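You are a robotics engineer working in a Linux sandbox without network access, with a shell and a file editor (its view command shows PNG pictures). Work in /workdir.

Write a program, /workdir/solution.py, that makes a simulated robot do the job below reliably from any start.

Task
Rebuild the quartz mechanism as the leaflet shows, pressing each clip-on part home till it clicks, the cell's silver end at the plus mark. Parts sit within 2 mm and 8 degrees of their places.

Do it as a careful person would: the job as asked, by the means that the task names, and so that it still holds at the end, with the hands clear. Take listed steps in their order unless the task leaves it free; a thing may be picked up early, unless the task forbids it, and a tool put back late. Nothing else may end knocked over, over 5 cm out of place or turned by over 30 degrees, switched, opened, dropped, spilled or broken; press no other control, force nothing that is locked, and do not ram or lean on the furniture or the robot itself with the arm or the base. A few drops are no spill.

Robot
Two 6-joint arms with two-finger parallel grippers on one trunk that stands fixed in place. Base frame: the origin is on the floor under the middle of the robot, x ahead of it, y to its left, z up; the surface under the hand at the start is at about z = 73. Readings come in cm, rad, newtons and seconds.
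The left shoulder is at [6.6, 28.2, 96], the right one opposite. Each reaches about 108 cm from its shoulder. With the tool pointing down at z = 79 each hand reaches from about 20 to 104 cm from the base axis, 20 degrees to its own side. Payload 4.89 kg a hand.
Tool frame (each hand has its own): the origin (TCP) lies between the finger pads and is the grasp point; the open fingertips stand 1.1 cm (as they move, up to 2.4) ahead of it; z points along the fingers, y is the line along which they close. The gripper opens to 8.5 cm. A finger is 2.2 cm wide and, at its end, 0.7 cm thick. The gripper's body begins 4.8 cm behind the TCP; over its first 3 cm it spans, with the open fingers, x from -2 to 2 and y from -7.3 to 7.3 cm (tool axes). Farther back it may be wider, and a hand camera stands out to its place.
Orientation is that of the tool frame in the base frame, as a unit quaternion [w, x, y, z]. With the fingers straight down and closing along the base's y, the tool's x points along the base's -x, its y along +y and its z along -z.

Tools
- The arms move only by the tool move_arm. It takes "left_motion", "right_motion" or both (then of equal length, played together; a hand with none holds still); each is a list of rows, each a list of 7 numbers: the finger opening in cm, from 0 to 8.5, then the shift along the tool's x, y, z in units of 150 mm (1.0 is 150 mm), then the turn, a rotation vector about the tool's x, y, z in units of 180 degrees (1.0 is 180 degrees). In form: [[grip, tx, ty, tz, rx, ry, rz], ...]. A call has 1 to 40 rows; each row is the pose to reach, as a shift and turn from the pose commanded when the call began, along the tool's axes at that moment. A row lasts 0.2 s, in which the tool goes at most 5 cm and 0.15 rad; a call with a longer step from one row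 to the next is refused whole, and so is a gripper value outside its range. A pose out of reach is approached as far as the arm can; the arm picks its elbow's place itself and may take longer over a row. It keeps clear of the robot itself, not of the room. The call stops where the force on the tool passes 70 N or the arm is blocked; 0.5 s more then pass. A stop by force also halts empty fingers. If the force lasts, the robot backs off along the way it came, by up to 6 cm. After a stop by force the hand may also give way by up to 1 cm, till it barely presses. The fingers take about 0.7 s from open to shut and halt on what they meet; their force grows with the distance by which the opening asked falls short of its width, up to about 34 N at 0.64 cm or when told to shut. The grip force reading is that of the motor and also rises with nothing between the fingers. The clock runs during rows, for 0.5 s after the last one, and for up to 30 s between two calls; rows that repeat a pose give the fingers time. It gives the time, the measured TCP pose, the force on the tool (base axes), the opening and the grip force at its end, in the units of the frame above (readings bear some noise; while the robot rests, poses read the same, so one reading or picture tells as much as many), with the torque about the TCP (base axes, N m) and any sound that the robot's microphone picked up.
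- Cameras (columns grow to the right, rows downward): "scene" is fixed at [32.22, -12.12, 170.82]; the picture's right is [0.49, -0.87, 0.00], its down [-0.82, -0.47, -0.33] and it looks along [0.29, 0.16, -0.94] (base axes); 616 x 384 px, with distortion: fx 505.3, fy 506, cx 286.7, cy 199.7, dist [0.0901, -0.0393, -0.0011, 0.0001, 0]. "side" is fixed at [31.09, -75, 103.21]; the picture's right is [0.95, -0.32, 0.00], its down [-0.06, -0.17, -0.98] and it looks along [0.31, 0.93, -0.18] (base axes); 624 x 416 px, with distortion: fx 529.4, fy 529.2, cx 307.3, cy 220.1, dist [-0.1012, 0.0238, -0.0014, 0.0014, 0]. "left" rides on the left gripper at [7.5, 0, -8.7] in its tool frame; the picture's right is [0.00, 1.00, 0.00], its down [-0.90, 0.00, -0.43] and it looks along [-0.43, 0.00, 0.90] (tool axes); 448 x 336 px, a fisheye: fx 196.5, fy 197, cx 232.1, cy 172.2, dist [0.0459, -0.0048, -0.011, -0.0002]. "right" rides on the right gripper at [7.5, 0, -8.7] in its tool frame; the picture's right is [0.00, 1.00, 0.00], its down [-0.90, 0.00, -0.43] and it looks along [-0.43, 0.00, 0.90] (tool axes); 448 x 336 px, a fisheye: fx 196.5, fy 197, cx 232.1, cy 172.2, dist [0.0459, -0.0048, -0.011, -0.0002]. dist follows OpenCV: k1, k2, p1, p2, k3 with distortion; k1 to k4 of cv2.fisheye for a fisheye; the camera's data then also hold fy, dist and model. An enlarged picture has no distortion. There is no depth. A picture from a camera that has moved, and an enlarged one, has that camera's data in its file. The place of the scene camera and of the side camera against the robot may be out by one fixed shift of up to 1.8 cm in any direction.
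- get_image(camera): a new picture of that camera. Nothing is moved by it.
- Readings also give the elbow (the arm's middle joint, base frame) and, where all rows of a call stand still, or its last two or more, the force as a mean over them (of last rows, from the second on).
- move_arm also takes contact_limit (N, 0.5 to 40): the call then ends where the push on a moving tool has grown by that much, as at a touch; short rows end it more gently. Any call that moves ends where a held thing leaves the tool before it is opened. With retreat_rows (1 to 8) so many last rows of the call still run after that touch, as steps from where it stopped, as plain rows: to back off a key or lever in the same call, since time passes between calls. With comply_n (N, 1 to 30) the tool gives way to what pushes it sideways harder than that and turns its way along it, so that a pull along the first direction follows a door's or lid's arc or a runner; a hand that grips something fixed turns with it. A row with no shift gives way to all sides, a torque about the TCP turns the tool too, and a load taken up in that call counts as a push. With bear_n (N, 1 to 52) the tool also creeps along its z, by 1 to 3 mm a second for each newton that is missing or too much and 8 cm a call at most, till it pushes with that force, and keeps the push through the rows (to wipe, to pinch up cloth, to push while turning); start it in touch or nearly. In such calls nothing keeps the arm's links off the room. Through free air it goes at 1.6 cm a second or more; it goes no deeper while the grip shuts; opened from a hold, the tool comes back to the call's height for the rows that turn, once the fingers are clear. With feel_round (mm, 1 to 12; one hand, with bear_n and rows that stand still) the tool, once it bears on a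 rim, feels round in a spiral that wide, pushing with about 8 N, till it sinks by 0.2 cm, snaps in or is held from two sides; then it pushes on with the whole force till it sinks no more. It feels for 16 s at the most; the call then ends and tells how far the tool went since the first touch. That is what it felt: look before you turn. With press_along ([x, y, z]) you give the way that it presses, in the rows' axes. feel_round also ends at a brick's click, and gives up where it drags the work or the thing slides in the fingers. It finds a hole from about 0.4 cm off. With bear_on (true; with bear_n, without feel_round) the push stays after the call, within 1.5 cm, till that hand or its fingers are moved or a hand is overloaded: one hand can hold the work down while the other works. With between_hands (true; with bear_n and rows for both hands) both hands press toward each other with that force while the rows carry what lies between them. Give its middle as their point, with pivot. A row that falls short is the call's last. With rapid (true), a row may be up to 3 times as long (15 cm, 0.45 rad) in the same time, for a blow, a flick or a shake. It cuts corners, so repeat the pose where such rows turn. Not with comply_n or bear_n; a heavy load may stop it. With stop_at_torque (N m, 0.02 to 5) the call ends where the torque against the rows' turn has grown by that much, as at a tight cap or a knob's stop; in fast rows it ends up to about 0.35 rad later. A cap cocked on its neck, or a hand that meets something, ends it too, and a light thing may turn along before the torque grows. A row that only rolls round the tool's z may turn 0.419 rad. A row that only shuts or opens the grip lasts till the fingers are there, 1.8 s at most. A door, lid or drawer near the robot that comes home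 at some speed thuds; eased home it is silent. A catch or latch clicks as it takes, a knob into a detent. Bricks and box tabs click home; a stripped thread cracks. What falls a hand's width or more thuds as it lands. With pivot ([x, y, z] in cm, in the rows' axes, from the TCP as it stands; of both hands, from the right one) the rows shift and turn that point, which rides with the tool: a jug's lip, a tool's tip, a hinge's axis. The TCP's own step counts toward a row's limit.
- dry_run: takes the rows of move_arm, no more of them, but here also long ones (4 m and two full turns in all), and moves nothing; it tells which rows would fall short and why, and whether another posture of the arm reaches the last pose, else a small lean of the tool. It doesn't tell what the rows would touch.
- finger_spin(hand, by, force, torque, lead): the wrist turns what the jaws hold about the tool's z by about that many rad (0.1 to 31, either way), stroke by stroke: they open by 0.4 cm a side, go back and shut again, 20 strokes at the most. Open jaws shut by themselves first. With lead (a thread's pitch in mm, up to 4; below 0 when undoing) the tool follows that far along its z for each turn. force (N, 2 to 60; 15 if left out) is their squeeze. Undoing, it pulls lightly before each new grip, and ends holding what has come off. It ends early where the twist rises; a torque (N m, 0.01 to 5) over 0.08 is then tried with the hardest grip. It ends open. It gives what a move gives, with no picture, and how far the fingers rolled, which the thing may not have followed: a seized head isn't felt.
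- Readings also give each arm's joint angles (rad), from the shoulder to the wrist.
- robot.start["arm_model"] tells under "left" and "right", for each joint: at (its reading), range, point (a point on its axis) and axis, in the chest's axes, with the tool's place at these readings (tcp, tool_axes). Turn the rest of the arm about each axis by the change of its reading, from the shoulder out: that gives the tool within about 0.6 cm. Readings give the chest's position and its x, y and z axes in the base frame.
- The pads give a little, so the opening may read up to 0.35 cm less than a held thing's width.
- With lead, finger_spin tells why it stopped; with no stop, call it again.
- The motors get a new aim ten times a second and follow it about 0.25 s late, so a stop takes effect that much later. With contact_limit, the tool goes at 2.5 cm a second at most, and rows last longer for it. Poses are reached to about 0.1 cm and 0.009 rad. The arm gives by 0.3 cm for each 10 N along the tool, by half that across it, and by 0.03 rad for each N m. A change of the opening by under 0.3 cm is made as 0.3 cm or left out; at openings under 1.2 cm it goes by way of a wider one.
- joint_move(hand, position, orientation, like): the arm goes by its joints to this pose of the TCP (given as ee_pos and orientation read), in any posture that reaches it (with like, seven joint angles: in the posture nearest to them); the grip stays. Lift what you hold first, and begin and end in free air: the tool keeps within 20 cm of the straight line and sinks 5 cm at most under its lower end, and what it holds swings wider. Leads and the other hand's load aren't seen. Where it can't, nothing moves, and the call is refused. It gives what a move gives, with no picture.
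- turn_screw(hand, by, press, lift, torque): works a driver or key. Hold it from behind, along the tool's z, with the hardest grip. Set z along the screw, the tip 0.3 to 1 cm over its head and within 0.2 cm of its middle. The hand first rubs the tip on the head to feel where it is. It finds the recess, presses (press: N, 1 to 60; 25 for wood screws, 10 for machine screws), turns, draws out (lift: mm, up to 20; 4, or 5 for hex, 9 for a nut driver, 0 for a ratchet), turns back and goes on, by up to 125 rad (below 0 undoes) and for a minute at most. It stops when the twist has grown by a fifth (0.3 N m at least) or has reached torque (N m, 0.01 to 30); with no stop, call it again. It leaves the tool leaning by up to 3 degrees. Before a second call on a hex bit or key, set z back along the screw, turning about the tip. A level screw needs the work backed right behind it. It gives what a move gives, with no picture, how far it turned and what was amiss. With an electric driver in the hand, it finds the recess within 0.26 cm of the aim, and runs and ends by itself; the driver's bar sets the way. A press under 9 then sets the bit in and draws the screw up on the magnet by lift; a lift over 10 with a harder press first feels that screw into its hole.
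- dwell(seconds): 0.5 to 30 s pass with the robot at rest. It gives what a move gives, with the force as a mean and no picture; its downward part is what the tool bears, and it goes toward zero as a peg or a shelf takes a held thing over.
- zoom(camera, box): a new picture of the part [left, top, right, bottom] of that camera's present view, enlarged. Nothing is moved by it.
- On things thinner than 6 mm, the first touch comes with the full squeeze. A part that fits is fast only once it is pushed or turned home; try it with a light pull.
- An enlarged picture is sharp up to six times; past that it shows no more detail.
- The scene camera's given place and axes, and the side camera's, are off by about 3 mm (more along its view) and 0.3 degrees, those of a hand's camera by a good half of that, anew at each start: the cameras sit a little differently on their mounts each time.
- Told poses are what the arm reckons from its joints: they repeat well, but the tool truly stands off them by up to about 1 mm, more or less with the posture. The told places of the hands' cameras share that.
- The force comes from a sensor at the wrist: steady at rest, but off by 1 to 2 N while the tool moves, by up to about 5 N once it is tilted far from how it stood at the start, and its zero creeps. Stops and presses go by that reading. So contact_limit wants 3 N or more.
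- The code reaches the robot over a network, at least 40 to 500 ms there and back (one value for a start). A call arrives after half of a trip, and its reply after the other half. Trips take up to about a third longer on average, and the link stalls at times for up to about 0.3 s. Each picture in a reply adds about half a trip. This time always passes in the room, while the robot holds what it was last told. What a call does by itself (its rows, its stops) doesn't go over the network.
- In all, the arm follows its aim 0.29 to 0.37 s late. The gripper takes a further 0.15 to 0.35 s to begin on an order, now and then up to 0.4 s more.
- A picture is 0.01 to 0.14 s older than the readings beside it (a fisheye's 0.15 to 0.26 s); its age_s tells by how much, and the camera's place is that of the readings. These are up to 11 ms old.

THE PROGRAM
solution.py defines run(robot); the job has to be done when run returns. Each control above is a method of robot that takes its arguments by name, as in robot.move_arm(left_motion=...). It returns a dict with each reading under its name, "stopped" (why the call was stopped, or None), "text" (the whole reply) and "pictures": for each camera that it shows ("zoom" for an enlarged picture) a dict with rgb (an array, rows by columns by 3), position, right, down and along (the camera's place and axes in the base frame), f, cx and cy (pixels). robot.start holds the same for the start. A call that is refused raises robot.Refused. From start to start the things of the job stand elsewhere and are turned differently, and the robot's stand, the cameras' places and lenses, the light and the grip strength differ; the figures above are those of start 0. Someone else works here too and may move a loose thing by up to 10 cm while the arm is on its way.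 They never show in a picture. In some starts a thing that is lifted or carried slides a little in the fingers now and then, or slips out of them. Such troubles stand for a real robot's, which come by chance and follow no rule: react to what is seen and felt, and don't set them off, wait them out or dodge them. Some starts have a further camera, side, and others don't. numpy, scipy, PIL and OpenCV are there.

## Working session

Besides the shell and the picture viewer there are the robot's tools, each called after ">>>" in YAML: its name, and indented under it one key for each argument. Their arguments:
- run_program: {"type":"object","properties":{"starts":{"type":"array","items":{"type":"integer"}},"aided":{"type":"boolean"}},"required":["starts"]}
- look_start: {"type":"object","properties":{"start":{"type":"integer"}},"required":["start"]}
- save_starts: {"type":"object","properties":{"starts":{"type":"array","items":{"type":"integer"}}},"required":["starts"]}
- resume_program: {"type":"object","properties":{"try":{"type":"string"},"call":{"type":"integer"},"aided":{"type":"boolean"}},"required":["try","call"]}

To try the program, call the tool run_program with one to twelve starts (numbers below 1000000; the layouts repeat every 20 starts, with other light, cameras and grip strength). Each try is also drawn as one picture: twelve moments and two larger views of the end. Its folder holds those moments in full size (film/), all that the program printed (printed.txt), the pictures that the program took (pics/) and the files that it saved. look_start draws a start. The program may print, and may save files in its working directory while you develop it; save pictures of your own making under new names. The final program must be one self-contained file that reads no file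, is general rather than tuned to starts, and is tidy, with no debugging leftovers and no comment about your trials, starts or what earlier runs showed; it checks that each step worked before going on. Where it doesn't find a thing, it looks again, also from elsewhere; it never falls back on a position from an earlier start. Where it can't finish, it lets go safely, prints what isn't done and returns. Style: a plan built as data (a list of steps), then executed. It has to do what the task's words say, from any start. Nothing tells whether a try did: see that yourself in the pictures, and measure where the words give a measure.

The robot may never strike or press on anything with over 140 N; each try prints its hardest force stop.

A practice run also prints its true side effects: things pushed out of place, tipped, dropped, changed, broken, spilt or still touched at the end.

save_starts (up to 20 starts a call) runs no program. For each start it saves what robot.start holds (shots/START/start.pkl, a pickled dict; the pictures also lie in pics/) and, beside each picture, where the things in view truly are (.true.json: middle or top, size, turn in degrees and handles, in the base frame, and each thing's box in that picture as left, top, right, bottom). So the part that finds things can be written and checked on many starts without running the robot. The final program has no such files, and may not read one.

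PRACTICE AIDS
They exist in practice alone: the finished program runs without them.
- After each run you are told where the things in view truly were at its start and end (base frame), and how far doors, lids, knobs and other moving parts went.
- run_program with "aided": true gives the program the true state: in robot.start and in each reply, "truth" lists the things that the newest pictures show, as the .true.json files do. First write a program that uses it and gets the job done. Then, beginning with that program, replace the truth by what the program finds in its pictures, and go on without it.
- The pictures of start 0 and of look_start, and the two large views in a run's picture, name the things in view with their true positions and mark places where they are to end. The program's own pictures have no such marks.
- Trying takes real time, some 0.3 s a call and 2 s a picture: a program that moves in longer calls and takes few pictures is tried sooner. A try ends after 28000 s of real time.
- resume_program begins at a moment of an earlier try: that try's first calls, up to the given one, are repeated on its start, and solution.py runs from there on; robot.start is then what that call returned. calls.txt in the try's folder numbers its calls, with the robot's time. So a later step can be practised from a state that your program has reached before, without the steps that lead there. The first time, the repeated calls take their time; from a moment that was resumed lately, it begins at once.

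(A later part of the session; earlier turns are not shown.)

```bash
cd /workdir; cat src/g_seeing.py
```

```text
# ---------------------------------------------------------------- where everything is

SEEN, SURE = 0.4, 0.55


def hole_contrast(view, cover):
    """How much the place of the cover's hole differs, all round, from the plastic beside it."""
    rings = np.array([[ring_edge(*COVER_HOLE, r, 2.05, r * np.pi / 8)[:, :3] for r in radii]
                      for radii in ((0.08, 0.14, 0.2), (0.39, 0.45, 0.51))])
    contrasts = []
    for shift in product((-0.08, 0, 0.08), (-0.08, 0, 0.08), [0]):
        inner, outer = (np.log(view.sample(pixels).mean(axis=0) + 4)
                        for pixels in view.project(carry(cover, rings + shift)))
        contrasts.append(np.percentile(norm(inner - outer, axis=1), 30))
    return max(contrasts)


class Changes:
    """What differs between two views from the same place."""

    def __init__(self, before, after):
        pixels = np.dstack(np.meshgrid(*map(np.arange, after.size)))
        old = np.log(before.sample(before.project(after.on_level(pixels, np.array([0, 0, TABLE + 1])))).clip(0) + 12)
        new = np.log(after.smooth + 12)
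        new -= cv2.medianBlur(cv2.resize(new - old, (16, 16), interpolation=cv2.INTER_AREA), 5).mean(axis=(0, 1))
        beyond = np.maximum(new - cv2.dilate(old, np.ones((3, 3))), cv2.erode(old, np.ones((3, 3))) - new)
        self.view, self.image = after, np.clip((norm(beyond.clip(0), axis=2) - 0.05) / 0.15, 0, 1)
        glare = np.minimum(np.exp(old) - 12, after.smooth).min(axis=2) > 225
        self.image[glare | (pixels[..., 1] > after.finger_row)] = 0

    def forget(self, points):
        """Makes less of the change where these points are seen."""
        hull = cv2.convexHull(np.round(self.view.project(points)).astype(np.int32))
        region = cv2.dilate(cv2.fillConvexPoly(np.zeros_like(self.image), hull, 1), np.ones((7, 7)))
        self.image *= 1 - 0.8 * region

    def share(self, points):
        """The share of these points that are seen changed."""
        column, row = np.round(self.view.project(points).clip(0, self.view.size - 1)).astype(int).T
        return cv2.dilate(self.image, np.ones((3, 3)))[row, column].mean()

    def places(self, size, near):
        """The places where most has changed over a stretch of this size; nearness to a point counts too."""
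        view, found = self.view, []
        scale = view.f / (view.eye[2] - TABLE)
        plan = view.on_level(np.dstack(np.meshgrid(*map(np.arange, view.size))), np.array([0, 0, TABLE + 1.2]))
        score = cv2.GaussianBlur(self.image, (0, 0), 0.6 * size * scale) / (1 + (norm(plan - near, axis=2) / 20) ** 2)
        while len(found) < 4 and score.max() > 0.02:
            found.append(plan[np.unravel_index(score.argmax(), score.shape)])
            score[norm(plan - found[-1], axis=2) < 1.5 * size + 1] = 0
        return found


def red_end(view, cell):
    """How much redder the cell is at its minus end than at its plus end."""
    ends = np.array([lattice((x - 0.3, x + 0.3), (0, 0), (0.72, 0.72), step=0.1) for x in (-1.9, 1.9)])
    minus, plus = np.log(view.sample(view.project(carry(cell, ends))).mean(axis=1).clip(0) + 4) @ (1, -1, 0)
    return minus - plus


TELLTALES = {"smoky cover": hole_contrast, "red cell": red_end}


def at_rest(name, T):
    """The pose, tipped onto the side of the part's hull that lies under its middle."""
    points = cloud_of(name, T)
    middle, sides = points.mean(axis=0), ConvexHull(points).equations
    under = sides[np.argmax(sides[:, 2] / (sides[:, :3] @ middle + sides[:, 3]))]
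    return plumbed(T, -under[:3], middle)


def locate(name, views, around, changes, hints):
    """The pose of a part that may lie any way up, about a place in plan or at one of the hinted poses."""
    shape, (middle, size) = ALL_ROUND[name], ball_of(name)
    rough, fine = ([view.shrunk(min(pixels * norm(view.eye - around) / view.f / size, 1)) for view in views]
                   for pixels in (24, 60))

    def refine(T, pictures):
        return fit(shape, T, pictures, [0.5] * 3 + [0.3] * 3, reaches=(4, 3, 3, 2, 2, 1.5), frame=T @ twist(middle))

    def evidence(found, pictures):
        T, points = found.pose, cloud_of(name, found.pose)
        seen = sum(len(apart(view.outline(shape, T, spacing=2), carry(inv(T), view.eye), size / 12))
                   for view in pictures)
        hinted = any(norm(untwist(inv(hint) @ T)) < 0.7 for hint in hints)
        likely = (0.5 + changes.share(points)) * (1 + 0.1 * (T[2, 2] > 0.95) + 0.4 * hinted)
        return max(found.support - 0.35, 0.01) * seen * likely * (points[:, 2].min() > TABLE - 0.5)

    span, starts = np.arange(-1, 1, size / (16 + 8 * size)) * (1 + size / 2), []
    for low in (TABLE, TABLE + 2.3):
        places = np.array(list(product(around[0] + span, around[1] + span, np.arange(low, low + 2.3, size / 12))))
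        count = 8000 if PARTS[name].teeth is None else 1200
        starts += [start.pose for start in search_all_round(shape, middle, size, rough, places, count)[:40]]
    starts += [T for T in hints if norm(carry(T, middle)[:2] - around[:2]) < 1 + size]
    likely = sorted((refine(T, rough) for T in starts), key=lambda found: -evidence(found, rough))
    flips = [about(middle, np.pi * axis) for axis in np.vstack([np.zeros(3), np.eye(3)])]
    free = [refine(refine(found.pose @ flip, rough).pose, fine) for found in likely[:8] for flip in flips]
    resting = [fit(shape, at_rest(name, T), fine, [0.5] * 3 + [0, 0, 0.3], frame=twist(carry(T, middle)))
               for T, support in free if support > best_of(free).support - 0.35]
    T, support = max(free + [Fit(T, support + 0.05) for T, support in resting], key=lambda found: evidence(found, fine))
    if PARTS[name].teeth:
        toothed = [SHAPES[name][0], *shape[2:]]
        starts = [P for Q in (T, at_rest(name, T)) for P in phases(name, Q)]
        T, support = best_of([Fit(T, support)] + [fit(toothed, P, fine, [0.2] * 3 + [0.1] * 3) for P in starts])
    if name in ("hanger plate", "smoky cover") and T[2, 2] < 0:
        T = T @ flips[2]
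    if name in TELLTALES:
        T = max((T, T @ flips[3]), key=lambda P: sum(TELLTALES[name](view, P) for view in views))
    return Fit(T, support)


class Scene:
    """The poses of the things, and the ways to measure them in pictures."""

    def __init__(self):
        self.where, self.placed, self.in_vain = {}, [], []
        self.board_of = {name: board for board, names in BOARDS.items() for name in names}

    def seat(self, name):
        return self.where["housing"] @ PARTS[name].seat

    def middle(self, name):
        return carry(self.where[name], (0, 0, 0.6))

    def on_bench(self, point):
        """Whether a point lies well within the bench's top."""
        place = carry(inv(self.where["housing"]), point)[:2]
        return ((place > BENCH.min(axis=0) + 8) & (place < BENCH.max(axis=0) - 8)).all()

    def built(self):
        """What stands in the housing and may hide something."""
        return [(SHAPES[name], self.seat(name)) for name in self.placed if name != "smoky cover"]

    def obstacles(self, *left_out):
        """Points on all that stands on the bench."""
        return np.vstack([cloud(SHAPES[name], T) for name, T in self.where.items()
                          if name not in (*left_out, "leaflet")])

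    def surroundings(self, name, shift=(0, 0, 0)):
        """Points on the table and on all other things: close together near a part, sparser farther off."""
        middle, size = ball_of(name)
        x, y, _ = carry(self.where[name], middle) + shift
        found = []
        for step, reach in ((0.12, size + 2.5), (0.8, 25)):
            table = lattice((x - reach, x + reach), (y - reach, y + reach), (TABLE, TABLE), step=step)
            points = np.vstack([table, *(surface(SHAPES[other], T, 0.8 if other == "leaflet" else step)
                                         for other, T in self.where.items() if other != name)])
            points = points[norm(points[:, :2] - (x, y), axis=1) < reach]
            found.append(points[np.unique(np.round(1.5 * points / step), axis=0, return_index=True)[1]])
        return np.vstack(found)

    def leaflet(self):
        return cloud(SHAPES["leaflet"], self.where["leaflet"], 0.8)

    def set_board(self, board, T):
        self.where[board] = T
        for name, home in self.board_of.items():
            if home == board:
                self.where[name] = T @ pose(*BOARDS[board][name])

    def read_plan(self, plan):
        """Finds all that is still to be fitted. Gives the names of what it does not find."""
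        for name in ("housing", "leaflet"):
            if name not in self.where:
                found = plan.find(MARKS[name])[0]
                if found.support < 0.35:
                    return [name]
                height = TABLE + FLOOR_HEIGHT * (name == "housing")
                self.where[name] = pose(*found.pose[:2, 3], height, yaw_of(found.pose))
        plan.keep_to(BENCH, self.where["housing"])
        plan.erase([JIG[0].outline, oblong(-1.5, 1.5, 4, 7.9 if "hanger plate" in self.placed else 5.9)],
                   self.where["housing"])
        plan.erase([oblong(-25, 25, 0, 40)], self.where["leaflet"])
        missing = []
        for board in BOARDS:
            names = [name for name, home in self.board_of.items() if home == board]
            mark = board_mark(board, names)
            if mark.patches:
                found = plan.find(mark)[0]
                if found.support > 0.3:
                    self.set_board(board, found.pose)
                elif board not in self.where:
                    missing.append(board)
                    continue
            slots = [SLOTS[name][0].outline + BOARDS[board][name][:2] for name in names if name in SLOTS]
            plan.erase([outline for _, outline in mark.patches] + slots, self.where[board])
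        for name in dict.fromkeys([*LOOSE, *PARTS]):
            if name not in self.placed and name not in self.board_of:
                found = self.likeliest(name, plan)
                if found.support < 0.12:
                    missing.append(name)
                    self.where.pop(name, None)
                else:
                    self.where[name] = found.pose
                    if name == "smoky cover":
                        self.where[name] = min(self.rests(name), key=lambda T: T[2, 3])
                    plan.erase([outline for _, outline in MARKS[name].patches], found.pose)
        return missing

    def likeliest(self, name, plan):
        """Where a loose part matches best by tint and by outline; places tried in vain count less."""
        found = [Fit(None, 0.0)]
        for T, score in plan.find(MARKS[name], 4) if name in MARKS else []:
            if score > 0.2:
                score *= plan.likeness(SHAPES[name], T) * 0.7 ** self.times_in_vain(name, T[:2, 3])
                found.append(Fit(T, score))
        return best_of(found)

    def doubt(self, name):
        """A part was not found where it was thought to be."""
        at = self.where[name][:2, 3]
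        if name in MARKS and self.times_in_vain(name, at):
            self.board_of.pop(name, None)
        self.in_vain.append((name, at))

    def times_in_vain(self, name, at):
        return sum(other == name and norm(place - at) < 1.5 for other, place in self.in_vain)

    def rests(self, name):
        """The ways in which a part may lie about where it was last seen."""
        T = self.where[name]
        if name in self.board_of or T[2, 3] > TABLE and self.inside("housing", T, 0, JIG[1]):
            return [T]
        T, edge, heights = pose(*T[:2, 3], TABLE, yaw_of(T)), 2.8 if name == "red cell" else 1.2, {0.0}
        for other in (*BOARDS, "smoky cover"):
            if other in self.where and other not in (name, *self.placed) and self.inside(other, T, edge):
                feet = [self.where[other]] if other in BOARDS else self.rests(other)
                heights |= {foot[2, 3] - TABLE + SHAPES[other][0].z1 for foot in feet}
                heights -= {0.0} if self.inside(other, T, -edge) else set()
        for board, places in BOARDS.items():
            if name in places and norm(carry(self.where[board], places[name])[:2] - T[:2, 3]) < 1.5:
                heights.add(places[name][2])
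        rests = [pose(z=height) @ T for height in heights]
        if name == "red cell" and len(heights) > 1:
            rests += [T @ twist((0, 0, 0.55), (0, lean, 0)) for lean in (-0.22, 0.22)]
        return rests

    def settled(self, name, T, views):
        """The pose, moved along the line of sight onto the top that the part all but touches."""
        lowest = min(cloud_of(name, T), key=lambda point: point[2])
        blocks = [("housing", JIG[0]), ("housing", JIG[1]), *((board, SHAPES[board][0]) for board in BOARDS)]
        tops = [self.where[other][2, 3] + block.z1 for other, block in blocks
                if self.inside(other, twist(lowest), 0.3, block)]
        gap = min(lowest[2] - np.array([TABLE, *tops]), key=abs)
        sight = np.mean([view.eye for view in views], axis=0) - lowest
        return twist(-gap * sight / sight[2]) @ T if abs(gap) < 0.4 else T

    def way_off_cover(self, name):
        """The way that leads a loose part straight off the loose cover's nearest wall; zero if the two are apart."""
        cover, T = "smoky cover", self.where[name]
        loose = set(self.where) - {*self.placed, *self.board_of}
        if name != cover and {name, cover} <= loose and self.inside(cover, T, radius_of(name)):
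            place = carry(inv(self.where[cover]), T[:3, 3])[:2]
            across = np.argmax(np.abs(place) - SHAPES[cover][0].outline.max(axis=0))
            return np.sign(place[across]) * self.where[cover][:3, across]
        return np.zeros(3)

    def inside(self, other, T, margin, block=None):
        half = (block or SHAPES[other][0]).outline.max(axis=0)
        return (np.abs(carry(inv(self.where[other]), T[:3, 3])[:2]) < half + margin).all()

    def same_place(self, name, T, other):
        """Whether a part lies as it did, but for a turn that leaves it much the same."""
        middle = ball_of(name)[0]
        return norm(carry(T, middle) - carry(other, middle)) < 0.4 and abs(T[:3, 2] @ other[:3, 2]) > 0.95

    def measure_board(self, board, view):
        """Measures a board anew. Gives how far it is from where it was thought to be."""
        shape, before = SHAPES[board], self.where[board]
        found = fit(shape, search(shape, [before], view, 0.6)[0].pose, [view], [0.3, 0.3, 0.03, 0, 0, 0.02])
        shift = pose(*found.pose[:2, 3], before[2, 3], yaw_of(found.pose)) @ inv(before)
        if found.support < SEEN:
            return np.eye(4)
        self.set_board(board, shift @ before)
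        return shift

    def measure(self, name, view):
        """Measures a part where it waits. Tells whether it is there."""
        shape, before = SHAPES[name], self.where[name]
        if name in SLOTS:
            found = self.measure_in_slot(name, view)
        else:
            play = [0.3, 0.3, 0.06, 0.002, 0.03 if name == "red cell" else 0.002, 0.1]
            for radius, widest in ((1.0, 8), (2.5, 20)):
                turns = [0] if PARTS[name].teeth is not None else np.radians(range(-widest, widest + 1, 4))
                starts = [P @ pose(yaw=turn) for T in self.rests(name) for P in phases(name, T) for turn in turns]
                found = best_of(fit(shape, start.pose, [view], play)
                                for start in search(shape, starts, view, radius)[:3])
                if found.support > SURE:
                    break
        if found.support < (SEEN if name in self.board_of else SURE):
            return False
        T = found.pose
        if name == "smoky cover":
            T = max((T, T @ pose(yaw=np.pi)), key=lambda P: hole_contrast(view, P))
        if name in self.board_of:
            board, turn = self.board_of[name], wrap(yaw_of(T) - yaw_of(before)) * (radius_of(name) > 1.8)
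            self.set_board(board, pose(*T[:2, 3], 0, turn) @ pose(*-before[:2, 3]) @ self.where[board])
        self.where[name] = T
        return True

    def measure_in_slot(self, name, view):
        """A thin part leans in its slot. Gives the pose in which it would stand upright there."""
        plate, axis = SHAPES[name][0], np.array([1, 0, 0] if name == "circuit card" else [0, 1, 0])
        starts = [self.where[name] @ pose(yaw=turn) for turn in np.radians([-4, 0, 4])]
        shapes = [[*SLOTS[name], Turned(plate, about((0, 0, 0.33), axis * lean))] for lean in (-0.09, 0, 0.09)]
        return best_of(fit(shape, search(shape, starts, view, 0.9)[0].pose, [view], [0.3, 0.3, 0.04, 0, 0, 0.05])
                       for shape in shapes)

    def measure_held(self, name, hand, held, view):
        """Fits a part in the hand's frame; it may have slid since it was last seen there."""
        shape, pads = SHAPES[name], hand.at @ pose(z=0.2 - tip_depth(hand.gap))
        starts, roll, spin, enough = [hand.at @ held], 0.003, 0.05 if PARTS[name].teeth else 0.01, 0.85
        if PARTS[name].teeth is not None:
            starts = [search(shape, phases(name, starts[0]), view, 0.25)[0].pose]
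        elif "contact" in name:
            starts = [starts[0] @ about((0, 0, 1.55), (0, turn, 0)) for turn in (-0.08, -0.04, 0, 0.04, 0.08)]
            shape, roll, enough = CONTACT_FOOT, 0.03, SEEN
        near = best_of(fit(shape, T, [view], [0.1, 0.05, 0.03, roll, 0.02, spin], frame=pads) for T in starts)
        if near.support > enough:
            return Fit(inv(hand.at) @ near.pose, near.support)
        swivels = name == "bridge plate"
        slides = product((0, -0.25, -0.5), (-12, -6, 0, 6, 12), (-8, -4, 0, 4, 8) if swivels else [0])
        starts = [P for down, pitch, turn in slides for P in phases(
            name, pads @ twist((0, 0, down), np.radians([0, pitch, turn])) @ inv(pads) @ near.pose)]
        play = [0.3, 0.05, 0.3, 0.03 if swivels else roll, 0.15, 0.1 if swivels else spin]
        slid = best_of(fit(shape, start.pose, [view], play, prior=near.pose, frame=pads)
                       for start in search(shape, starts, view, 0.6)[:2])
        found = slid if slid.support > near.support + 0.15 else near
        return Fit(inv(hand.at) @ found.pose, found.support)

    def measure_housing(self, views, shades=()):
        """Measures the housing on its jig, looking farther if it is not where it was."""
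        before, shades = self.where["housing"], [*self.built(), *shades]
        for radius, turns in ((0.35, [0]), (1.2, range(-8, 9, 2))):
            start = search(HOUSING, [before @ pose(yaw=np.radians(turn)) for turn in turns], views[0], radius, shades)
            found = fit(HOUSING, start[0].pose, views, [0.1, 0.1, 0.05, 0.002, 0.002, 0.01], shades,
                        reaches=(8, 6, 4, 3, 2, 2))
            if found.support > SEEN:
                self.where["housing"] = pose(*found.pose[:2, 3], TABLE + FLOOR_HEIGHT, yaw_of(found.pose))
                return pose(*found.pose[:3, 3], yaw_of(found.pose))
        raise Trouble("the housing is not to be seen")

    def is_seated(self, name, view):
        shape, seat = SHAPES[name], self.seat(name)
        shades = [*self.built(), (HOUSING, self.where["housing"])]
        start = search(shape, phases(name, seat), view, 0.15, shades)[0].pose
        found = fit(shape, start, [view], [0.1, 0.1, 0.05, 0.01, 0.01, 0.05], shades)
        return found.support > SEEN - 0.1 and norm(found.pose[:3, 3] - seat[:3, 3]) < 0.3
```

```bash
cd /workdir; cat src/d_hand.py; cat dev/main.py dev/e5.py dev/f3.py dev/e8.py; cat rl.py
```

```text
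# ---------------------------------------------------------------- one arm and its camera

TABLE, SHOULDER = 73.0, 96.0


class Trouble(Exception):
    """A step that did not work out."""


def camera_pose(picture):
    axes = np.column_stack([picture["right"], picture["down"], picture["along"]])
    return twist(picture["position"], Rotation.from_matrix(axes).as_rotvec())


class Hand:
    """Poses are those of the upright hand frame: `at` as measured, `aim` as commanded."""

    def __init__(self, robot, side):
        self.robot, self.side, self.sign = robot, side, 1 if side == "left" else -1
        self.grip, self.idle, self.clicked = 8.5, np.zeros(3), False
        self.read(robot.start)
        self.aim = self.at
        self.lens = robot.start["pictures"][side]
        self.mount = inv(self.at) @ camera_pose(self.lens)
        self.pivot = np.array(robot.start["arm_model"][side]["point"][0][:2])

    def read(self, reply):
        w, x, y, z = reply[self.side + "_orientation"]
        self.at = twist(reply[self.side + "_ee_pos"], Rotation.from_quat([x, y, z, w]).as_rotvec()) @ UPRIGHT
        self.gap = max(reply[self.side + "_finger_gap"], 0.0)
        self.force = np.array(reply.get(self.side + "_mean force", reply[self.side + "_contact_force"])) - self.idle

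    def send(self, poses, **options):
        """One call through these poses. Tells why it was stopped, if it was."""
        steps = [untwist(UPRIGHT @ inv(self.aim) @ T @ UPRIGHT) for T in poses]
        rows = [[float(v) for v in (self.grip, *step[:3] / 15, *step[3:] / np.pi)] for step in steps]
        reply = self.robot.move_arm(**{self.side + "_motion": rows}, **options)
        self.read(reply)
        for sound in re.findall("snap|click|pop", "".join(re.findall("(?m)^heard.*", reply["text"].lower()))):
            self.clicked = sound != "pop"
        self.aim = self.at if reply["stopped"] else poses[-1]
        if self.grip and "left the tool" in (reply["stopped"] or ""):
            self.grip = min(self.grip + 0.4, 8.5)
        return reply["stopped"]

    def posture(self, T):
        """The wrist's turn at a pose, from the middle of its range, and its first joint as seen from the shoulder."""
        x, y, z = carry(T, (0, 0, 24.2)) - (*self.pivot, SHOULDER)
        pan = np.arctan2(y, x) + self.sign * np.arcsin(min(13.4 / np.hypot(x, y), 1))
        c, s = np.cos(pan), np.sin(pan)
        link = unit(np.array([[0, 0, c], [0, 0, s], [-c, -s, 0]]) @ T[:3, 2])
        joint = (x, y, z) - 10 * link
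        return np.arctan2(link @ T[:3, 1], -link @ T[:3, 0]), (joint[:2] @ (c, s), joint[2])

    def twist_of(self, T):
        return self.posture(T)[0]

    def reaches(self, T):
        """Whether the arm can come to a pose along the hand's axis, with its wrist well over the table."""
        (turn, (near, height)), (_, joint) = self.posture(T), self.posture(T @ pose(z=7))
        return (abs(turn) < 2.93 and SHOULDER + height > TABLE + 9
                and min(np.hypot(near, height), np.hypot(*joint)) > 21 and np.hypot(*joint) < 80.5)

    def line(self, start, end, step=4.5):
        """Poses along a straight line; the wrist turns through the middle of its range."""
        turn = wrap(yaw_of(end) - yaw_of(start))
        if abs(turn) > 0.3 or norm(end[:3, 3] - start[:3, 3]) > 6:
            turn += 2 * np.pi * np.round((self.twist_of(end) - self.twist_of(start) - turn) / (2 * np.pi))
        shift = end[:3, 3] - start[:3, 3]
        lean = untwist(inv(start) @ pose(yaw=-turn) @ end)[3:]
        count = int(np.ceil(max(norm(shift) / step, (abs(turn) + norm(lean)) / 0.145, 1)))
        poses = []
        for share in np.arange(1, count + 1) / count:
            T = pose(yaw=share * turn) @ start @ twist(turn=share * lean)
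            T[:3, 3] = start[:3, 3] + share * shift
            poses.append(T)
        return poses

    def go(self, *stations, grip=None, step=4.5, rest=0):
        """Through free air by way of these poses. At a rest the readings are taken as the truth."""
        self.grip = self.grip if grip is None else grip
        poses = [self.aim]
        for T in stations:
            poses += self.line(poses[-1], T, step) if not np.allclose(T, poses[-1]) else []
        poses = (poses[1:] or poses) + poses[-1:] * rest
        while poses:
            turned = [norm(untwist(inv(self.aim) @ T)[3:]) > 2.8 for T in poses[:40]] + [True]
            batch, poses = poses[:turned.index(True)], poses[turned.index(True):]
            stopped = self.send(batch)
            if stopped or norm(self.at[:3, 3] - batch[-1][:3, 3]) > 0.8:
                self.aim = self.at
                raise Trouble(stopped or f"the {self.side} arm fell short")
        if rest:
            miss = untwist(inv(self.aim) @ self.at)
            trust = 1.0 if norm(miss[:3]) > 0.17 else 0.5
            self.aim = self.aim @ twist(trust * miss[:3], trust * miss[3:])
            self.idle, self.force = self.idle + self.force, np.zeros(3)

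    def settle(self, T, within=0.08, **options):
        """To a pose in free air, once more if the arm comes to rest too far from it."""
        for _ in range(3):
            self.go(T, rest=2, **options)
            if norm(self.at[:3, 3] - T[:3, 3]) <= within:
                return

    def lower(self, T, limit=4.0):
        """Slowly to a pose, or till it touches. Tells whether it did."""
        return self.send(self.line(self.aim, T, 0.45), contact_limit=limit)

    def rise(self, height, rest=0):
        """Straight up, slowly at first."""
        slowly = self.line(self.aim, pose(z=0.6) @ self.aim, 0.3)
        self.go(*slowly, pose(z=height) @ self.aim, step=2.0, rest=rest)

    def bear(self, force):
        """Leans on what it touches with about this force."""
        for _ in range(3):
            if self.force[2] < force - 1.5:
                self.send([pose(z=(self.force[2] - force) / 28) @ self.aim] * 3)

    def press(self, force):
        """Down in small steps till a click, or till the push reaches this force. Then it eases off."""
        start = self.at[2, 3]
        for _ in range(int(force / 5) + 3):
            if self.clicked or self.force[2] > force or self.at[2, 3] < start - 0.6:
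                break
            if self.send([twist((*(0.012 * self.force[:2]), -0.25)) @ self.aim] * 3):
                break
        self.send(self.line(self.aim, twist(self.at[:3, 3] - self.aim[:3, 3] + (0, 0, 0.02)) @ self.aim) * 2)

    def fingers(self, grip):
        self.grip = grip
        self.send([self.aim] * 2)

    def let_go(self):
        """Opens just enough to leave a thing where it is."""
        held = self.gap
        for more in (0.4, 0.7, 1.2):
            self.fingers(min(max(held + more, 0.25 + more), 8.5))
            if self.gap > held + 0.15:
                return
        raise Trouble(f"the {self.side} hand did not open")

    def holds(self, width):
        return self.grip <= width and max(width - 0.36, 0.06) < self.gap < width + 0.16

    def pixels(self, points):
        """Where points in the base frame lie in the whole fisheye picture."""
        seen, k = carry(inv(self.at @ self.mount), points), self.lens["dist"]
        off = norm(seen[..., :2], axis=-1, keepdims=True) + 1e-9
        angle = np.arctan2(off, seen[..., 2:])
        bent = angle * np.polyval([*k[::-1], 1], angle ** 2)
        return seen[..., :2] / off * bent * (self.lens["f"], self.lens["fy"]) + (self.lens["cx"], self.lens["cy"])

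    def look(self, point, radius):
        """An enlarged picture of what lies within radius of the point."""
        size = np.array(self.lens["rgb"].shape[1::-1])
        distance = norm(np.asarray(point) - (self.at @ self.mount)[:3, 3])
        half = np.clip(self.lens["f"] * np.arctan(radius / distance), 30, 110)
        middle = np.clip(self.pixels(point), half, size - half)
        reply = self.robot.zoom(camera=self.side, box=[float(v) for v in (*middle - half, *middle + half)])
        view = View(reply["pictures"]["zoom"], self.at @ self.mount, [(finger_shape(self.gap), self.at)])
        view.finger_row = view.project(carry(self.at, (PAD_HALF + 0.1, 0, -0.1 - tip_depth(self.gap))))[1]
        return view

    def calibrate(self):
        """Finds the camera's true place on its mount from the pads it sees. Tells whether it did."""
        view = self.look(carry(self.at, (0, 0, -0.8)), 2.3)
        view.shades = []
        way = unit(self.at[:3, 3] - view.eye)
        starts = [twist(far * way) @ self.at for far in np.arange(-1.2, 1.3, 0.2)]
        fits = [fit(pad_lines(self.gap + error), start.pose, [view], [0.5] * 3 + [0.003] * 3,
                    reaches=(8, 6, 4, 3, 2, 2), prior=self.at)
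                for start in search(pad_lines(self.gap), starts, view, 1.2, slack=2)[:2]
                for error in np.arange(-0.08, 0.085, 0.01)]
        enough = max(best_of(fits).support - 0.03, 0.85)
        offsets = [untwist(inv(self.at) @ found.pose) for found in fits if found.support > enough]
        if offsets:
            self.mount = inv(twist(*np.mean(offsets, axis=0).reshape(2, 3))) @ self.mount
        return bool(offsets)

# ======== development wrapper
import resource as _res, time as _time, pickle as _pickle, sys as _sys, traceback as _tb
from PIL import Image as _Image
_LOG, _OUT = [], open('log.txt', 'w', buffering=1)
_print0, _T0 = print, _time.time()
def _log(*a): _print0(*a, file=_OUT)
def print(*a): _print0(*a); _log('!!!!', *a)
class Traced:
    def __init__(s, robot):
        s._r = robot; s.start = robot.start; s.Refused = robot.Refused; s.n = 0; s.t = 0; s.truth = None
    def __getattr__(s, name):
        f = getattr(s._r, name)
        def call(**kw):
            rep = s.last = f(**kw); s.n += 1; s.truth = rep.get('truth'); s.truth = s.truth.get('things') if isinstance(s.truth, dict) else s.truth
            if name == 'move_arm':
                side = 'left' if 'left_motion' in kw else 'right'; s.t = rep['clock']
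                rows = kw.get(side + '_motion'); opt = ' '.join(f'{k[:3]}{v}' for k, v in kw.items() if 'motion' not in k)
                extra = [l[:l.find(';')] if l.startswith('stopped') else l for l in rep['text'].splitlines() if not l.startswith(('left', 'right', 'clock', 'chest')) and l.strip()]
                _log(f" c{s.n} t{rep['clock']:.0f} {side[0]} n{len(rows)} g{rows[-1][0]:.2f} {opt} -> {rep[side+'_ee_pos']} gap {rep[side+'_finger_gap']} F {rep.get(side+'_mean force', rep[side+'_contact_force'])}", ' | '.join(extra)[:260])
            elif 'heard' in rep['text'].lower(): _log(' c%d' % s.n, name, 'HEARD', rep['text'][-200:])
            return rep
        return call
_fit0, _count = fit, [0]
def _overlay(v, items, shades=(), scale=2):
    im = cv2.resize((255 * (v.rgb / 255.) ** 0.7).astype(np.uint8), None, fx=scale, fy=scale, interpolation=cv2.INTER_CUBIC)
    for k, (shape, T) in enumerate(items):
        E = v.outline(shape, T, shades, 3)
        if not len(E): continue
        uv = np.round((v.trace(E, T)[0] + .5) * scale - .5).astype(int); im[uv[:, 1], uv[:, 0]] = im[uv[:, 1], uv[:, 0] + 1] = (0, 255, 0)
    return im[::-1, ::-1]
def _name(shape):
    return 'housing' if shape is HOUSING else next((k for k, v in SHAPES.items() if v is shape), 'other')
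_FITS = []
def fit(shape, T, views, play, shades=(), **kw):
    out = _fit0(shape, T, views, play, shades, **kw); _count[0] += 1
    F = kw.get('frame', T); d = untwist(inv(F) @ out.pose @ inv(T) @ F); dp = F[:3, :3].T @ (out.pose[:3, 3] - T[:3, 3])
    if re.search(r'likeness|locate', _sys._getframe(1).f_code.co_qualname): return out
    _log(f"   fit{_count[0]} {_name(shape)} {_sys._getframe(1).f_code.co_qualname.split('.')[1]} pic{[getattr(v,'n','?') for v in views]} sup {out.support:.2f} at {out.pose[:3,3].round(3)} yaw {np.degrees(yaw_of(out.pose)):.1f} d {dp.round(2)} r {np.degrees(d[3:]).round(1)}")
    _FITS.append((_count[0], shape if _name(shape) == 'other' else _name(shape), out.pose, [v.n for v in views], [(_name(s), P) for s, P in shades if _name(s) != 'other']))
    return out
_look0 = Hand.look
def _look(self, *a, **k):
    v = _look0(self, *a, **k); v.n = self.robot.n
    _LOG.append(dict(n=v.n, side=self.side, at=self.at, gap=self.gap, camera=v.camera, f=v.f, c=v.centre, row=v.finger_row))
    return v
Hand.look = _look
_find0 = TablePlan.find
def _find(self, mark, count=1):
    fs = _find0(self, mark, count); f = fs[0]; _log('   find', next((k for k, v in MARKS.items() if v is mark), 'board'), round(f.support, 2), f.pose[:3, 3].round(1), round(np.degrees(yaw_of(f.pose)))); return fs
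_lik0 = Scene.likeliest
def _lik(self, name, plan):
    f = _lik0(self, name, plan); _log('   LIKELIEST', name, round(f.support, 2), None if f.pose is None else f.pose[:3, 3].round(1)); return f
Scene.likeliest = _lik
_hc0 = hole_contrast
def hole_contrast(v, T):
    c = _hc0(v, T); _log('   HOLE', round(c, 2)); return c
TablePlan.find = _find
_held0 = Scene.measure_held
def _held(self, name, hand, held, view):
    f = _held0(self, name, hand, held, view); out = f.pose; _log('   HELD', name, out[:3, 3].round(3), 'change', (out - held)[:3, 3].round(3), 'tilt', np.degrees(np.arcsin(out[:2, 2])).round(1), 'sup', round(f.support, 2), 'pic', view.n)
    for t in hand.robot.truth or []:
        if t['name'] == name: _log('   TRUE', t['centre'], t['tilt'], 'inhand', carry(inv(hand.at), t['centre']).round(2), 'seen', carry(out, (0, 0, t['size'][2] / 2)).round(2))
    return f
Scene.measure_held = _held
_seated0 = Workshop.seated_hand
def _seated(self, name, housing):
    out = _seated0(self, name, housing); _log('   HOME', out[:3, 3].round(3)); return out
Workshop.seated_hand = _seated
_locate0 = locate
def locate(name, views, around, changes, hints):
    t0 = _time.process_time(); f = _locate0(name, views, around, changes, hints); T = f.pose; c = carry(T, ball_of(name)[0])
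    t = next((t for t in _ROBOT[0].truth or [] if t['name'] == name), None)
    _log('   LOCATE', name, 'pics', [v.n for v in views], 'around', around.round(1), 'sup', round(f.support, 2), 'share', round(float(changes.share(cloud_of(name, T))), 2), 'at', c.round(2), 'tilt', round(np.degrees(np.arccos(T[2, 2].clip(-1, 1)))), 'TRUE', t and (t['centre'], t['tilt']), f'{_time.process_time() - t0:.0f}s')
    _FITS.append((-views[0].n, name, T, [v.n for v in views], [])); _save()
    return f
_places0 = Changes.places
def _places(self, size, near):
    out = _places0(self, size, near); _log('   PLACES pic', self.view.n, [list(map(float, p[:2].round(1))) for p in out], 'near', near.round(1)); cv2.imwrite(f'chg{self.view.n}.png', np.uint8(255 * self.image)); return out
Changes.places = _places
_choose0 = choose_grasp
def choose_grasp(name, T, others, leaflet, hand, failed):
    t0 = _time.process_time(); g = _choose0(name, T, others, leaflet, hand, failed)
    if _QUIET: return g
    _log('   GRASP', name, g and f'merit {g.merit:.2f} w {g.width:.2f} op {g.opening:.2f} usual {g.usual} grounded {g.grounded} light {g.light} at {g.pose[:3, 3].round(2)} head {np.degrees(yaw_of(g.pose)):.0f} pitch {np.degrees(np.arcsin(-g.pose[2, 0])):.0f} roll {np.degrees(np.arcsin(g.pose[2, 1])):.0f} lay {laying(name, g.held, g.width).cost:.2f}', f'{_time.process_time() - t0:.0f}s')
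    return g
_lay0 = Workshop.lay_down
def _lay(self, name):
    cost, L, propped = laying(name, self.held, self.grasp.width); P = L @ self.held
    _log(f'   LAY {name} cost {cost:.2f} {"PROP" * propped} pitch {np.degrees(np.arcsin(-L[2, 0])):.0f} roll {np.degrees(np.arcsin(L[2, 1])):.0f} tilt {np.degrees(np.arccos(P[2, 2].clip(-1, 1))):.0f} drop {cloud_of(name, P)[:, 2].min():.2f}'); _lay0(self, name)
    _log('   LAY at', self.astray.round(2), 'head', round(np.degrees(yaw_of(self.hand.at))))
Workshop.lay_down = _lay
_work0 = Workshop.work_left
def _work(self, name, T, propped):
    global _QUIET
    _QUIET = True; out = _work0(self, name, T, propped); _QUIET = False; _log('   WORK', round(out, 2), propped, T[:3, 3].round(1)); return out
Workshop.work_left, _QUIET = _work, False
_pushes0 = pushes
def pushes(name, T, others, hand):
    t0 = _time.process_time(); w = _pushes0(name, T, others, hand); d = w and w[0]
    _log('   GRASP push', name, len(w), d and (d[0][:3, 3].round(1), round(np.degrees(yaw_of(d[0]))), round(np.degrees(np.arcsin(-d[0][2, 0]))), d[1].round(1)), f'{_time.process_time() - t0:.0f}s'); return w
_board0 = Scene.measure_board
def _board(self, board, view):
    out = _board0(self, board, view); p = view.eye * (1, 1, 0); r = _ROBOT[0]
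    _log('   LAY board shift', (carry(out, p) - p).round(2), round(np.degrees(yaw_of(out)), 1), 'pic', view.n, [(t['centre'], t['tilt']) for t in r.truth or [] if t['centre'][2] > 78]); return out
Scene.measure_board = _board
_left0 = Workshop.left_behind
def _left(self, name):
    out = _left0(self, name); _log('   GRASP left_behind', out, [(t['centre'], t['tilt']) for t in _ROBOT[0].truth or [] if t['name'] == name]); return out
Workshop.left_behind = _left
_ROBOT = []
def _state(shop):
    return dict(n=shop.hands[0].robot.n, scene=shop.scene.__dict__, hands=[{k: v for k, v in h.__dict__.items() if k != 'robot'} for h in shop.hands], hand=shop.hands.index(shop.hand) if shop.hand else None,
                rest={k: tuple(v) if isinstance(v, Grasp) else [tuple(g) for g in v] if k == 'failed' else v for k, v in shop.__dict__.items() if k not in ('hands', 'scene', 'hand', 'backing', 'before')},
                before=shop.before and (shop.hands.index(shop.before[0]), shop.before[1], {k: v for k, v in shop.before[2].__dict__.items() if k not in ('shades', 'maps')}))
def _save():
    _pickle.dump(_LOG, open('views.pkl', 'wb'))
    _pickle.dump([(i, s if isinstance(s, str) else 'other', P, n, sh) for i, s, P, n, sh in _FITS], open('fits.pkl', 'wb'))
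def _wrap(action):
    f = getattr(Workshop, action)
    def g(self, subject=None):
        if _sys._getframe(1).f_code.co_name == 'attempt':
            r = self.hands[0].robot; _log(f'== {action} {subject} c{r.n} t{r.t:.0f}', f'rss {_res.getrusage(0).ru_maxrss >> 10} real {_time.time() - _T0:.0f}' if action == 'take' else '')
            if action == 'take': _pickle.dump(_state(self), open(f'ck{r.n}.pkl', 'wb')); _save()
        return f(self, subject)
    setattr(Workshop, action, g)
for _a in {s.action for s in make_plan()} | {'recover', 'put_back'}: _wrap(_a)
np.set_printoptions(suppress=True)
_run0, _init0, _plan0 = run, Workshop.__init__, make_plan
def run(robot):
    global make_plan
    robot = Traced(robot); _ROBOT.append(robot)
    if RESUME:
        st = _pickle.load(open(RESUME, 'rb')); robot.n = st['n']
        def init(self, robot):
            self.hands = [Hand.__new__(Hand) for _ in range(2)]; self.scene = Scene(); self.scene.__dict__.update(st['scene']); self.__dict__.update(st['rest']); self.backing = None; self.misses = 0; self.spots = []
            for h, d in zip(self.hands, st['hands']): h.__dict__.update(d); h.robot = robot
            self.hand = None if st['hand'] is None else self.hands[st['hand']]
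            self.grasp = self.grasp and Grasp(*self.grasp); self.failed = [Grasp(*g) for g in self.failed]; self.before = None
            if st['before']:
                v = View.__new__(View); v.__dict__.update(st['before'][2], shades=[], maps={}); self.before = self.hands[st['before'][0]], st['before'][1], v
        Workshop.__init__ = init
        make_plan = lambda: [s for s in _plan0()[3:] if s.subject not in st['scene']['placed']]
    try: _run0(robot)
    except Exception: _log(_tb.format_exc()); raise
    finally: _save(); _print0('sim time', robot.t, 'cpu', round(_time.process_time()))
RESUME = None
# every chosen part is let fall once on its way; a part that is given up is skipped
import random as _random
_rnd, _todo = _random.Random(), []
_travel0 = Workshop.travel
def _travel(self, h, goal, **o):
    step = _sys._getframe(1).f_code.co_name; name = _sys._getframe(1).f_locals.get('name')
    if step in ('examine', 'line_up') and name in _todo and (step == 'line_up' or _rnd.random() < .6):
        _todo.remove(name); width = self.grasp.width
        h.go(above(h.aim, TRAVEL)); rows = h.line(h.aim, above(goal, TRAVEL), 2.0); k = max(int(_rnd.uniform(.15, 1) * len(rows)) - 2, 0); rows = rows[:k + 5]; rows += rows[-1:] * 3
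        steps = [untwist(UPRIGHT @ inv(h.aim) @ T @ UPRIGHT) for T in rows]
        rep = h.robot.move_arm(**{h.side + '_motion': [[float(v) for v in (0 if i < k else min(width + .6, 8.5), *s[:3] / 15, *s[3:] / np.pi)] for i, s in enumerate(steps)]})
        h.read(rep); h.aim = h.at if rep['stopped'] else rows[-1]; h.grip = min(width + .6, 8.5)
        raise Trouble('DROPPED')
    return _travel0(self, h, goal, **o)
Workshop.travel = _travel
_began = {}
def _late(name): return _time.time() - _began.setdefault(name, _time.time()) > CAP
_track0 = Workshop.track_down
def _track(self, name):
    if _late(name): raise Trouble('TOO LONG')
    return _track0(self, name)
Workshop.track_down = _track
def _run0(robot):
    _rnd.seed(int(abs(sum(robot.start['pictures']['scene']['position'])) * 1000) + SEED); _todo.extend(DROPS or _rnd.sample(list(PARTS), COUNT))
    shop, plan, failures, index = Workshop(robot), make_plan(), Counter(), 0
    plan = [s for s in plan if not ONLY or s.subject in ONLY or s.subject not in PARTS]
    def attempt(action, subject):
        try: getattr(shop, action)(subject); return True
        except (Trouble, robot.Refused) as trouble: _log('!!!!', f"{action} ({subject}): {trouble}"); return False
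        except Exception: _log('!!!! CRASH', _tb.format_exc()); failures[subject] += 2; return False
    while index < len(plan):
        action, subject = plan[index]
        if action == 'take' and (subject == LAST or _time.time() - _T0 > TOTAL): break
        if attempt(action, subject): index += 1; continue
        failures[subject] += 1; attempt('recover', subject); subjects = [s.subject for s in plan]
        if failures[subject] >= 6 + (DROPS or []).count(subject) - 1 or _late(subject):
            attempt('put_back', subject); print('GAVE UP', subject); shop.astray = shop.held = None; shop.failed, shop.spots, shop.misses, shop.laid = [], [], 0, None; shop.scene.board_of.pop(subject, None)
            index = len(plan) - subjects[::-1].index(subject)
        else: index = subjects.index(subject)
    attempt('clear_hands', None)
SEED, COUNT, LAST, DROPS, ONLY, CAP, TOTAL = 0, 16, None, None, None, 420, 2100
DROPS = ['rotor', 'circuit card', 'bridge plate', 'silver contact', 'gold contact', 'hanger plate', 'setting wheel']; SEED = 7; TOTAL = 2400; CAP = 500
# drag test: the part is slid several times
RESUME = '/workdir/runs/049_start6/ck41.pkl'
def _take(self, name):
    for k in range(3):
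        self.track_down(name); self.push_clear(name)
    self.track_down(name)
Workshop.take = _take
_plan0 = lambda: [None] * 3 + [Step('take', 'circuit card')]
"""rl.py RUN [from to]: the recovery lines of logs"""
import sys,glob,re
a,b=map(int,sys.argv[2:4]) if len(sys.argv)>3 else (0,9999)
for d in sorted(glob.glob(f"/workdir/runs/{sys.argv[1]}"+"*"*("start" not in sys.argv[1])),key=lambda d:int(d.split('start')[1])):
    print(d.split('/')[-1]); n=0
    for l in open(d+'/log.txt'):
        m=re.match(r' c(\d+)',l); n=int(m[1]) if m else n
        if a<=n<=b and re.match(r'!!!!|\s+(LOCATE|GRASP|LAY)|\w*Error|  File|== inspect',l) and 'LAY at' not in l:
            l=re.sub(r'\s+',' ',l.strip())
            for x,y in ((r'!!!! \w+ \([^)]*\): ','!'),('usual True','U'),('grounded True','G'),('light True','L'),(r'(usual|grounded|light) False ?',''),(r'pics \[.*?\] around \[.*?\] ',''),(r' \d+s$',''),(r'(circuit|silver|gold|bridge|hanger|stator|copper|smoky|setting) (card|contact|plate|coil|cover|wheel) ?',''),(r'\[ ','['),(r' \]',']'),(r', ',' '),('merit ','m'),(r' at \[[^\]]*\] head',' h'),('pitch ','p'),('roll ','r'),(r'share \S+ ',''),('LOCATE','LOC'),('GRASP','GR'),('the fingers ',''),(r'; the commanded.*',''),(r'(\d\.\d)\d\b(?=[^\[]*\] tilt)',r'\1')):
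                l=re.sub(x,y,l)
            print(f' {n}',l[:130])
```

```bash
cd /workdir; python3 rl.py 052_start3 0 420 | head -70; echo; grep -n -A14 "LAY circuit card.*PROP" runs/052_start3/log.txt | head -60 | cut -c1-220
```

```text
052_start3
 51 == inspect c51 t84
 65 !stopped in row 13 (left hand): the held thing left the tool
 74 LOC rotor sup 0.91 at [63.4 11.5 73.9] tilt 0 TRUE ([63.4 11.6 73.9] 0)
 74 GR rotor m3.33 w 0.56 op 1.46 U h 82 p-0 r-0 lay 0.50
 84 !DROPPED
 92 LOC rotor sup 0.87 at [64.3 10.5 73.9] tilt 0 TRUE ([64.3 10.6 73.9] 0)
 92 GR rotor m3.30 w 0.56 op 1.46 U h -98 p-10 r0 lay 0.54
 110 == inspect rotor c110 t198
 132 == inspect c132 t233
 148 !DROPPED
 156 LOC sup 0.91 at [56.2 0.0 73.0] tilt 90 TRUE ([56.2 0.0 73.2] 90)
 156 GR None
 156 GR push 56 (array([56.1 -0.2 75.7]) -90 0 array([-2. 0. 0.]))
 156 GR m1.20 w 3.80 op 4.30 G L h -93 p-42 r0 lay 0.35
 172 LOC sup 0.96 at [54.1 0.0 73.1] tilt 90 TRUE ([54.2 0.0 73.2] 90)
 172 GR m1.21 w 3.80 op 4.30 G L h -92 p-42 r-0 lay 0.35
 182 GR left_behind False [([54.2 -0.1 75.4] 90)]
 182 LAY cost 0.29 PROP p36 r0 tilt 12 drop 0.09
 184 LAY board shift [0.04 -0.06 0.] 0.0 pic 185 [([57.6 -20.1 82.1] 48)]
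 197 LOC sup 0.89 at [56.1 -20.0 73.1] tilt 90 TRUE ([56.2 -20.0 73.2] 90)
 197 GR m1.27 w 3.80 op 4.30 G L h 171 p-42 r-0 lay 0.76
 207 GR left_behind False [([56.1 -20.0 75.4] 90)]
 207 LAY cost 0.78 p-30 r0 tilt 78 drop 0.00
 220 LOC sup 0.94 at [50.1 0.6 73.0] tilt 90 TRUE ([50.2 0.7 73.2] 90)
 220 GR m1.19 w 3.80 op 4.30 G L h 90 p-42 r-0 lay 0.34
 230 GR left_behind False [([50.2 0.8 75.4] 90)]
 230 LAY cost 0.30 PROP p36 r0 tilt 12 drop 0.09
 232 LAY board shift [-0.15 0.04 0.] 0.1 pic 233 [([70.5 -27.3 81.9] 48)]
 245 LOC sup 0.84 at [69.5 -28.1 73.0] tilt 90 TRUE ([69.6 -28.1 73.2] 90)
 245 GR m1.19 w 3.80 op 4.30 G L h 80 p-42 r-0 lay 0.76
 256 GR left_behind False [([69.5 -28.1 75.3] 90)]
 256 LAY cost 0.78 p-36 r0 tilt 96 drop 0.03
 270 LOC sup 0.94 at [50.1 0.6 73.0] tilt 90 TRUE ([50.1 0.7 73.2] 90)
 270 GR m1.22 w 3.80 op 4.30 G L h 90 p-42 r-0 lay 0.36
 280 GR left_behind False [([50.1 0.7 75.5] 90)]
 280 LAY cost 0.38 PROP p36 r0 tilt 12 drop 0.15
 282 LAY board shift [0. 0. 0.] 0.0 pic 283 [([72.3 -6.8 82.0] 48)]
 295 LOC sup 0.81 at [71.7 -5.7 73.1] tilt 90 TRUE ([71.8 -5.8 73.2] 90)
 295 GR None
 295 GR push 32 (array([71.8 -5.6 75.7]) 45 0 array([2.3 2.3 0.]))
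 295 GR m1.19 w 3.80 op 4.30 G L h 80 p-42 r0 lay 0.34
 305 !the does not come to lie so that it can be fitted
 314 LOC sup 0.88 at [73.9 -3.5 73.0] tilt 90 TRUE ([73.9 -3.5 73.2] 90)
 314 GR m1.20 w 3.80 op 4.30 G L h 80 p-42 r-0 lay 0.35
 326 GR left_behind False [([73.9 -3.5 75.3] 90)]
 326 LAY cost 0.26 PROP p36 r0 tilt 12 drop 0.06
 328 LAY board shift [0.15 -0.01 0.] 0.1 pic 329 []
 334 !TOO LONG
 335 !!!! GAVE UP 
 355 == inspect white gear c355 t795
 380 == inspect yellow gear c380 t838
 401 == inspect blue gear c401 t871

325:   LAY circuit card cost 0.29 PROP pitch 36 roll 0 tilt 12 drop 0.09
326-   WORK 0.0 True [ 57.1 -20.1  73.2]
327- c184 t365 r n22 g3.80  -> [57.02, -20.16, 84.45] gap 3.81 F [0.56, 0.29, 0.92] 
328-   fit796 parts board measure_board pic[185] sup 0.53 at [ 66.861 -16.309  72.998] yaw -100.7 d [-0.02 -0.01 -0.  ] r [0. 0. 0.]
329-   LAY board shift [ 0.04 -0.06  0.  ] 0.0 pic 185 [([57.6, -20.1, 82.1], 48)]
330- c186 t368 r n9 g3.80  -> [55.31, -19.84, 77.94] gap 3.81 F [0.3, 1.8, 0.3] 
331- c187 t369 r n3 g3.80  -> [55.32, -19.81, 76.54] gap 3.81 F [1.07, 1.95, 0.16] 
332- c188 t370 r n2 g3.80 con3.0 -> [55.32, -19.83, 75.78] gap 3.81 F [1.0, 1.7, 0.5] 
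333- c189 t372 r n2 g5.01  -> [55.32, -19.83, 75.78] gap 5.06 F [0.89, 1.83, 0.46] 
334- c190 t374 r n7 g5.01  -> [51.88, -19.15, 80.61] gap 5.06 F [1.5, 2.0, -0.6] 
335-   LAY at [ 57.19 -20.18  74.2 ] head 169
336- c191 t377 r n13 g8.50  -> [65.14, -5.33, 108.99] gap 8.51 F [-0.21, 0.43, 1.27] 
337-   PLACES pic 192 [[56.2, -19.6], [66.2, -13.8], [62.5, 6.5], [38.8, -6.3]] near [ 57.2 -20.2  74.2]
338- c193 t380 r n11 g8.50  -> [57.18, -20.22, 82.8] gap 8.51 F [0.68, 0.5, 1.1] 
339- c195 t383 r n12 g8.50  -> [57.15, -20.2, 82.82] gap 8.51 F [0.25, 0.54, 1.05] 
--
386:   LAY circuit card cost 0.30 PROP pitch 36 roll 0 tilt 12 drop 0.09
387-   WORK 0.4 True [ 57.1 -20.2  73.2]
388-   WORK 0.0 True [ 69.8 -27.3  73.2]
389- c232 t489 r n23 g3.80  -> [69.87, -27.28, 84.26] gap 3.81 F [0.06, 0.48, 0.87] 
390-   fit1146 parts board measure_board pic[233] sup 0.61 at [ 66.691 -16.264  72.999] yaw -100.6 d [-0.01 -0.06 -0.  ] r [-0.  -0.   0.1]
391-   LAY board shift [-0.15  0.04  0.  ] 0.1 pic 233 [([70.5, -27.3, 81.9], 48)]
392- c234 t494 r n17 g3.80  -> [69.35, -28.9, 77.85] gap 3.81 F [-0.2, -0.1, 2.1] 
393- c235 t495 r n3 g3.80  -> [69.37, -28.95, 76.5] gap 3.81 F [0.21, -0.24, 1.66] 
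394- c236 t496 r n2 g3.80 con3.0 -> [69.37, -28.94, 75.72] gap 3.81 F [-0.2, -0.2, 1.7] 
395- c237 t497 r n2 g5.01  -> [69.37, -28.94, 75.71] gap 4.99 F [-0.08, -0.19, 1.92] 
396- c238 t500 r n7 g5.01  -> [68.7, -32.38, 80.58] gap 4.99 F [0.0, -0.1, 1.4] 
397-   LAY at [ 69.7  -27.09  74.14] head -101
398- c239 t504 r n19 g8.50  -> [65.22, -5.3, 108.93] gap 8.48 F [-0.64, 0.51, 0.88] 
399-   PLACES pic 240 [[69.0, -27.6], [61.5, -28.1], [66.3, -13.9], [38.9, -6.5]] near [ 69.7 -27.1  74.1]
400- c241 t507 r n12 g8.50  -> [69.66, -27.13, 82.83] gap 8.48 F [-0.25, 0.41, 0.81] 
--
450:   LAY circuit card cost 0.38 PROP pitch 36 roll 0 tilt 12 drop 0.15
451-   WORK 0.4 True [ 57.  -20.1  73.3]
452-   WORK 0.4 True [ 69.7 -27.2  73.3]
453-   WORK 0.0 True [71.6 -6.8 73.3]
454- c282 t622 r n22 g3.80  -> [71.6, -6.77, 84.38] gap 3.81 F [-0.51, 0.68, 0.57] 
455-   fit1493 parts board measure_board pic[283] sup 0.34 at [ 66.845 -16.249  73.005] yaw -99.8 d [0.04 0.05 0.01] r [0.  0.  0.8]
456-   LAY board shift [0. 0. 0.] 0.0 pic 283 [([72.3, -6.8, 82.0], 48)]
457- c284 t627 r n20 g3.80  -> [71.93, -4.96, 77.93] gap 3.81 F [0.0, 1.9, -1.5] 
458- c285 t628 r n3 g3.80  -> [71.92, -4.95, 76.53] gap 3.81 F [0.24, 1.81, -1.51] 
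459- c286 t629 r n2 g3.80 con3.0 -> [71.86, -5.01, 75.74] gap 3.81 F [-0.2, 2.2, -1.4] 
460- c287 t631 r n2 g5.01  -> [71.86, -5.01, 75.75] gap 4.99 F [0.09, 1.75, -1.49] 
461- c288 t633 r n7 g5.01  -> [72.54, -1.53, 80.59] gap 4.99 F [0.0, 1.4, -1.8] 
462-   LAY at [71.51 -6.91 74.22] head 80
463- c289 t638 r n22 g8.50  -> [65.15, -5.27, 108.98] gap 8.48 F [-0.53, 0.84, 0.72] 
464-   PLACES pic 290 [[71.2, -5.8], [61.5, -28.1], [62.5, 6.6], [66.1, -14.0]] near [71.5 -6.9 74.2]
--
507:   LAY circuit card cost 0.26 PROP pitch 36 roll 0 tilt 12 drop 0.06
508-   WORK 0.4 True [ 57.  -20.1  73.2]
509-   WORK 0.4 True [ 69.7 -27.2  73.2]
510-   WORK 0.4 True [70.6 -6.6 73.2]
511-   WORK 1.21 False [50.2  0.8 73.1]
512-   WORK 1.21 False [50.1  0.7 73.1]
513-   WORK 1.21 False [50.1  3.7 73.1]
514-   WORK 1.21 False [50.1  0.6 73.1]
515-   WORK 1.21 False [ 50.2 -20.4  73.1]
516- c328 t752 r n24 g3.80  -> [57.04, -20.24, 84.33] gap 3.78 F [-0.29, 0.92, 0.35] 
517-   fit1842 parts board measure_board pic[329] sup 0.63 at [ 66.831 -16.254  72.998] yaw -100.6 d [-0.01  0.01 -0.  ] r [-0.   0.   0.1]
518-   LAY board shift [ 0.15 -0.01  0.  ] 0.1 pic 329 []
```

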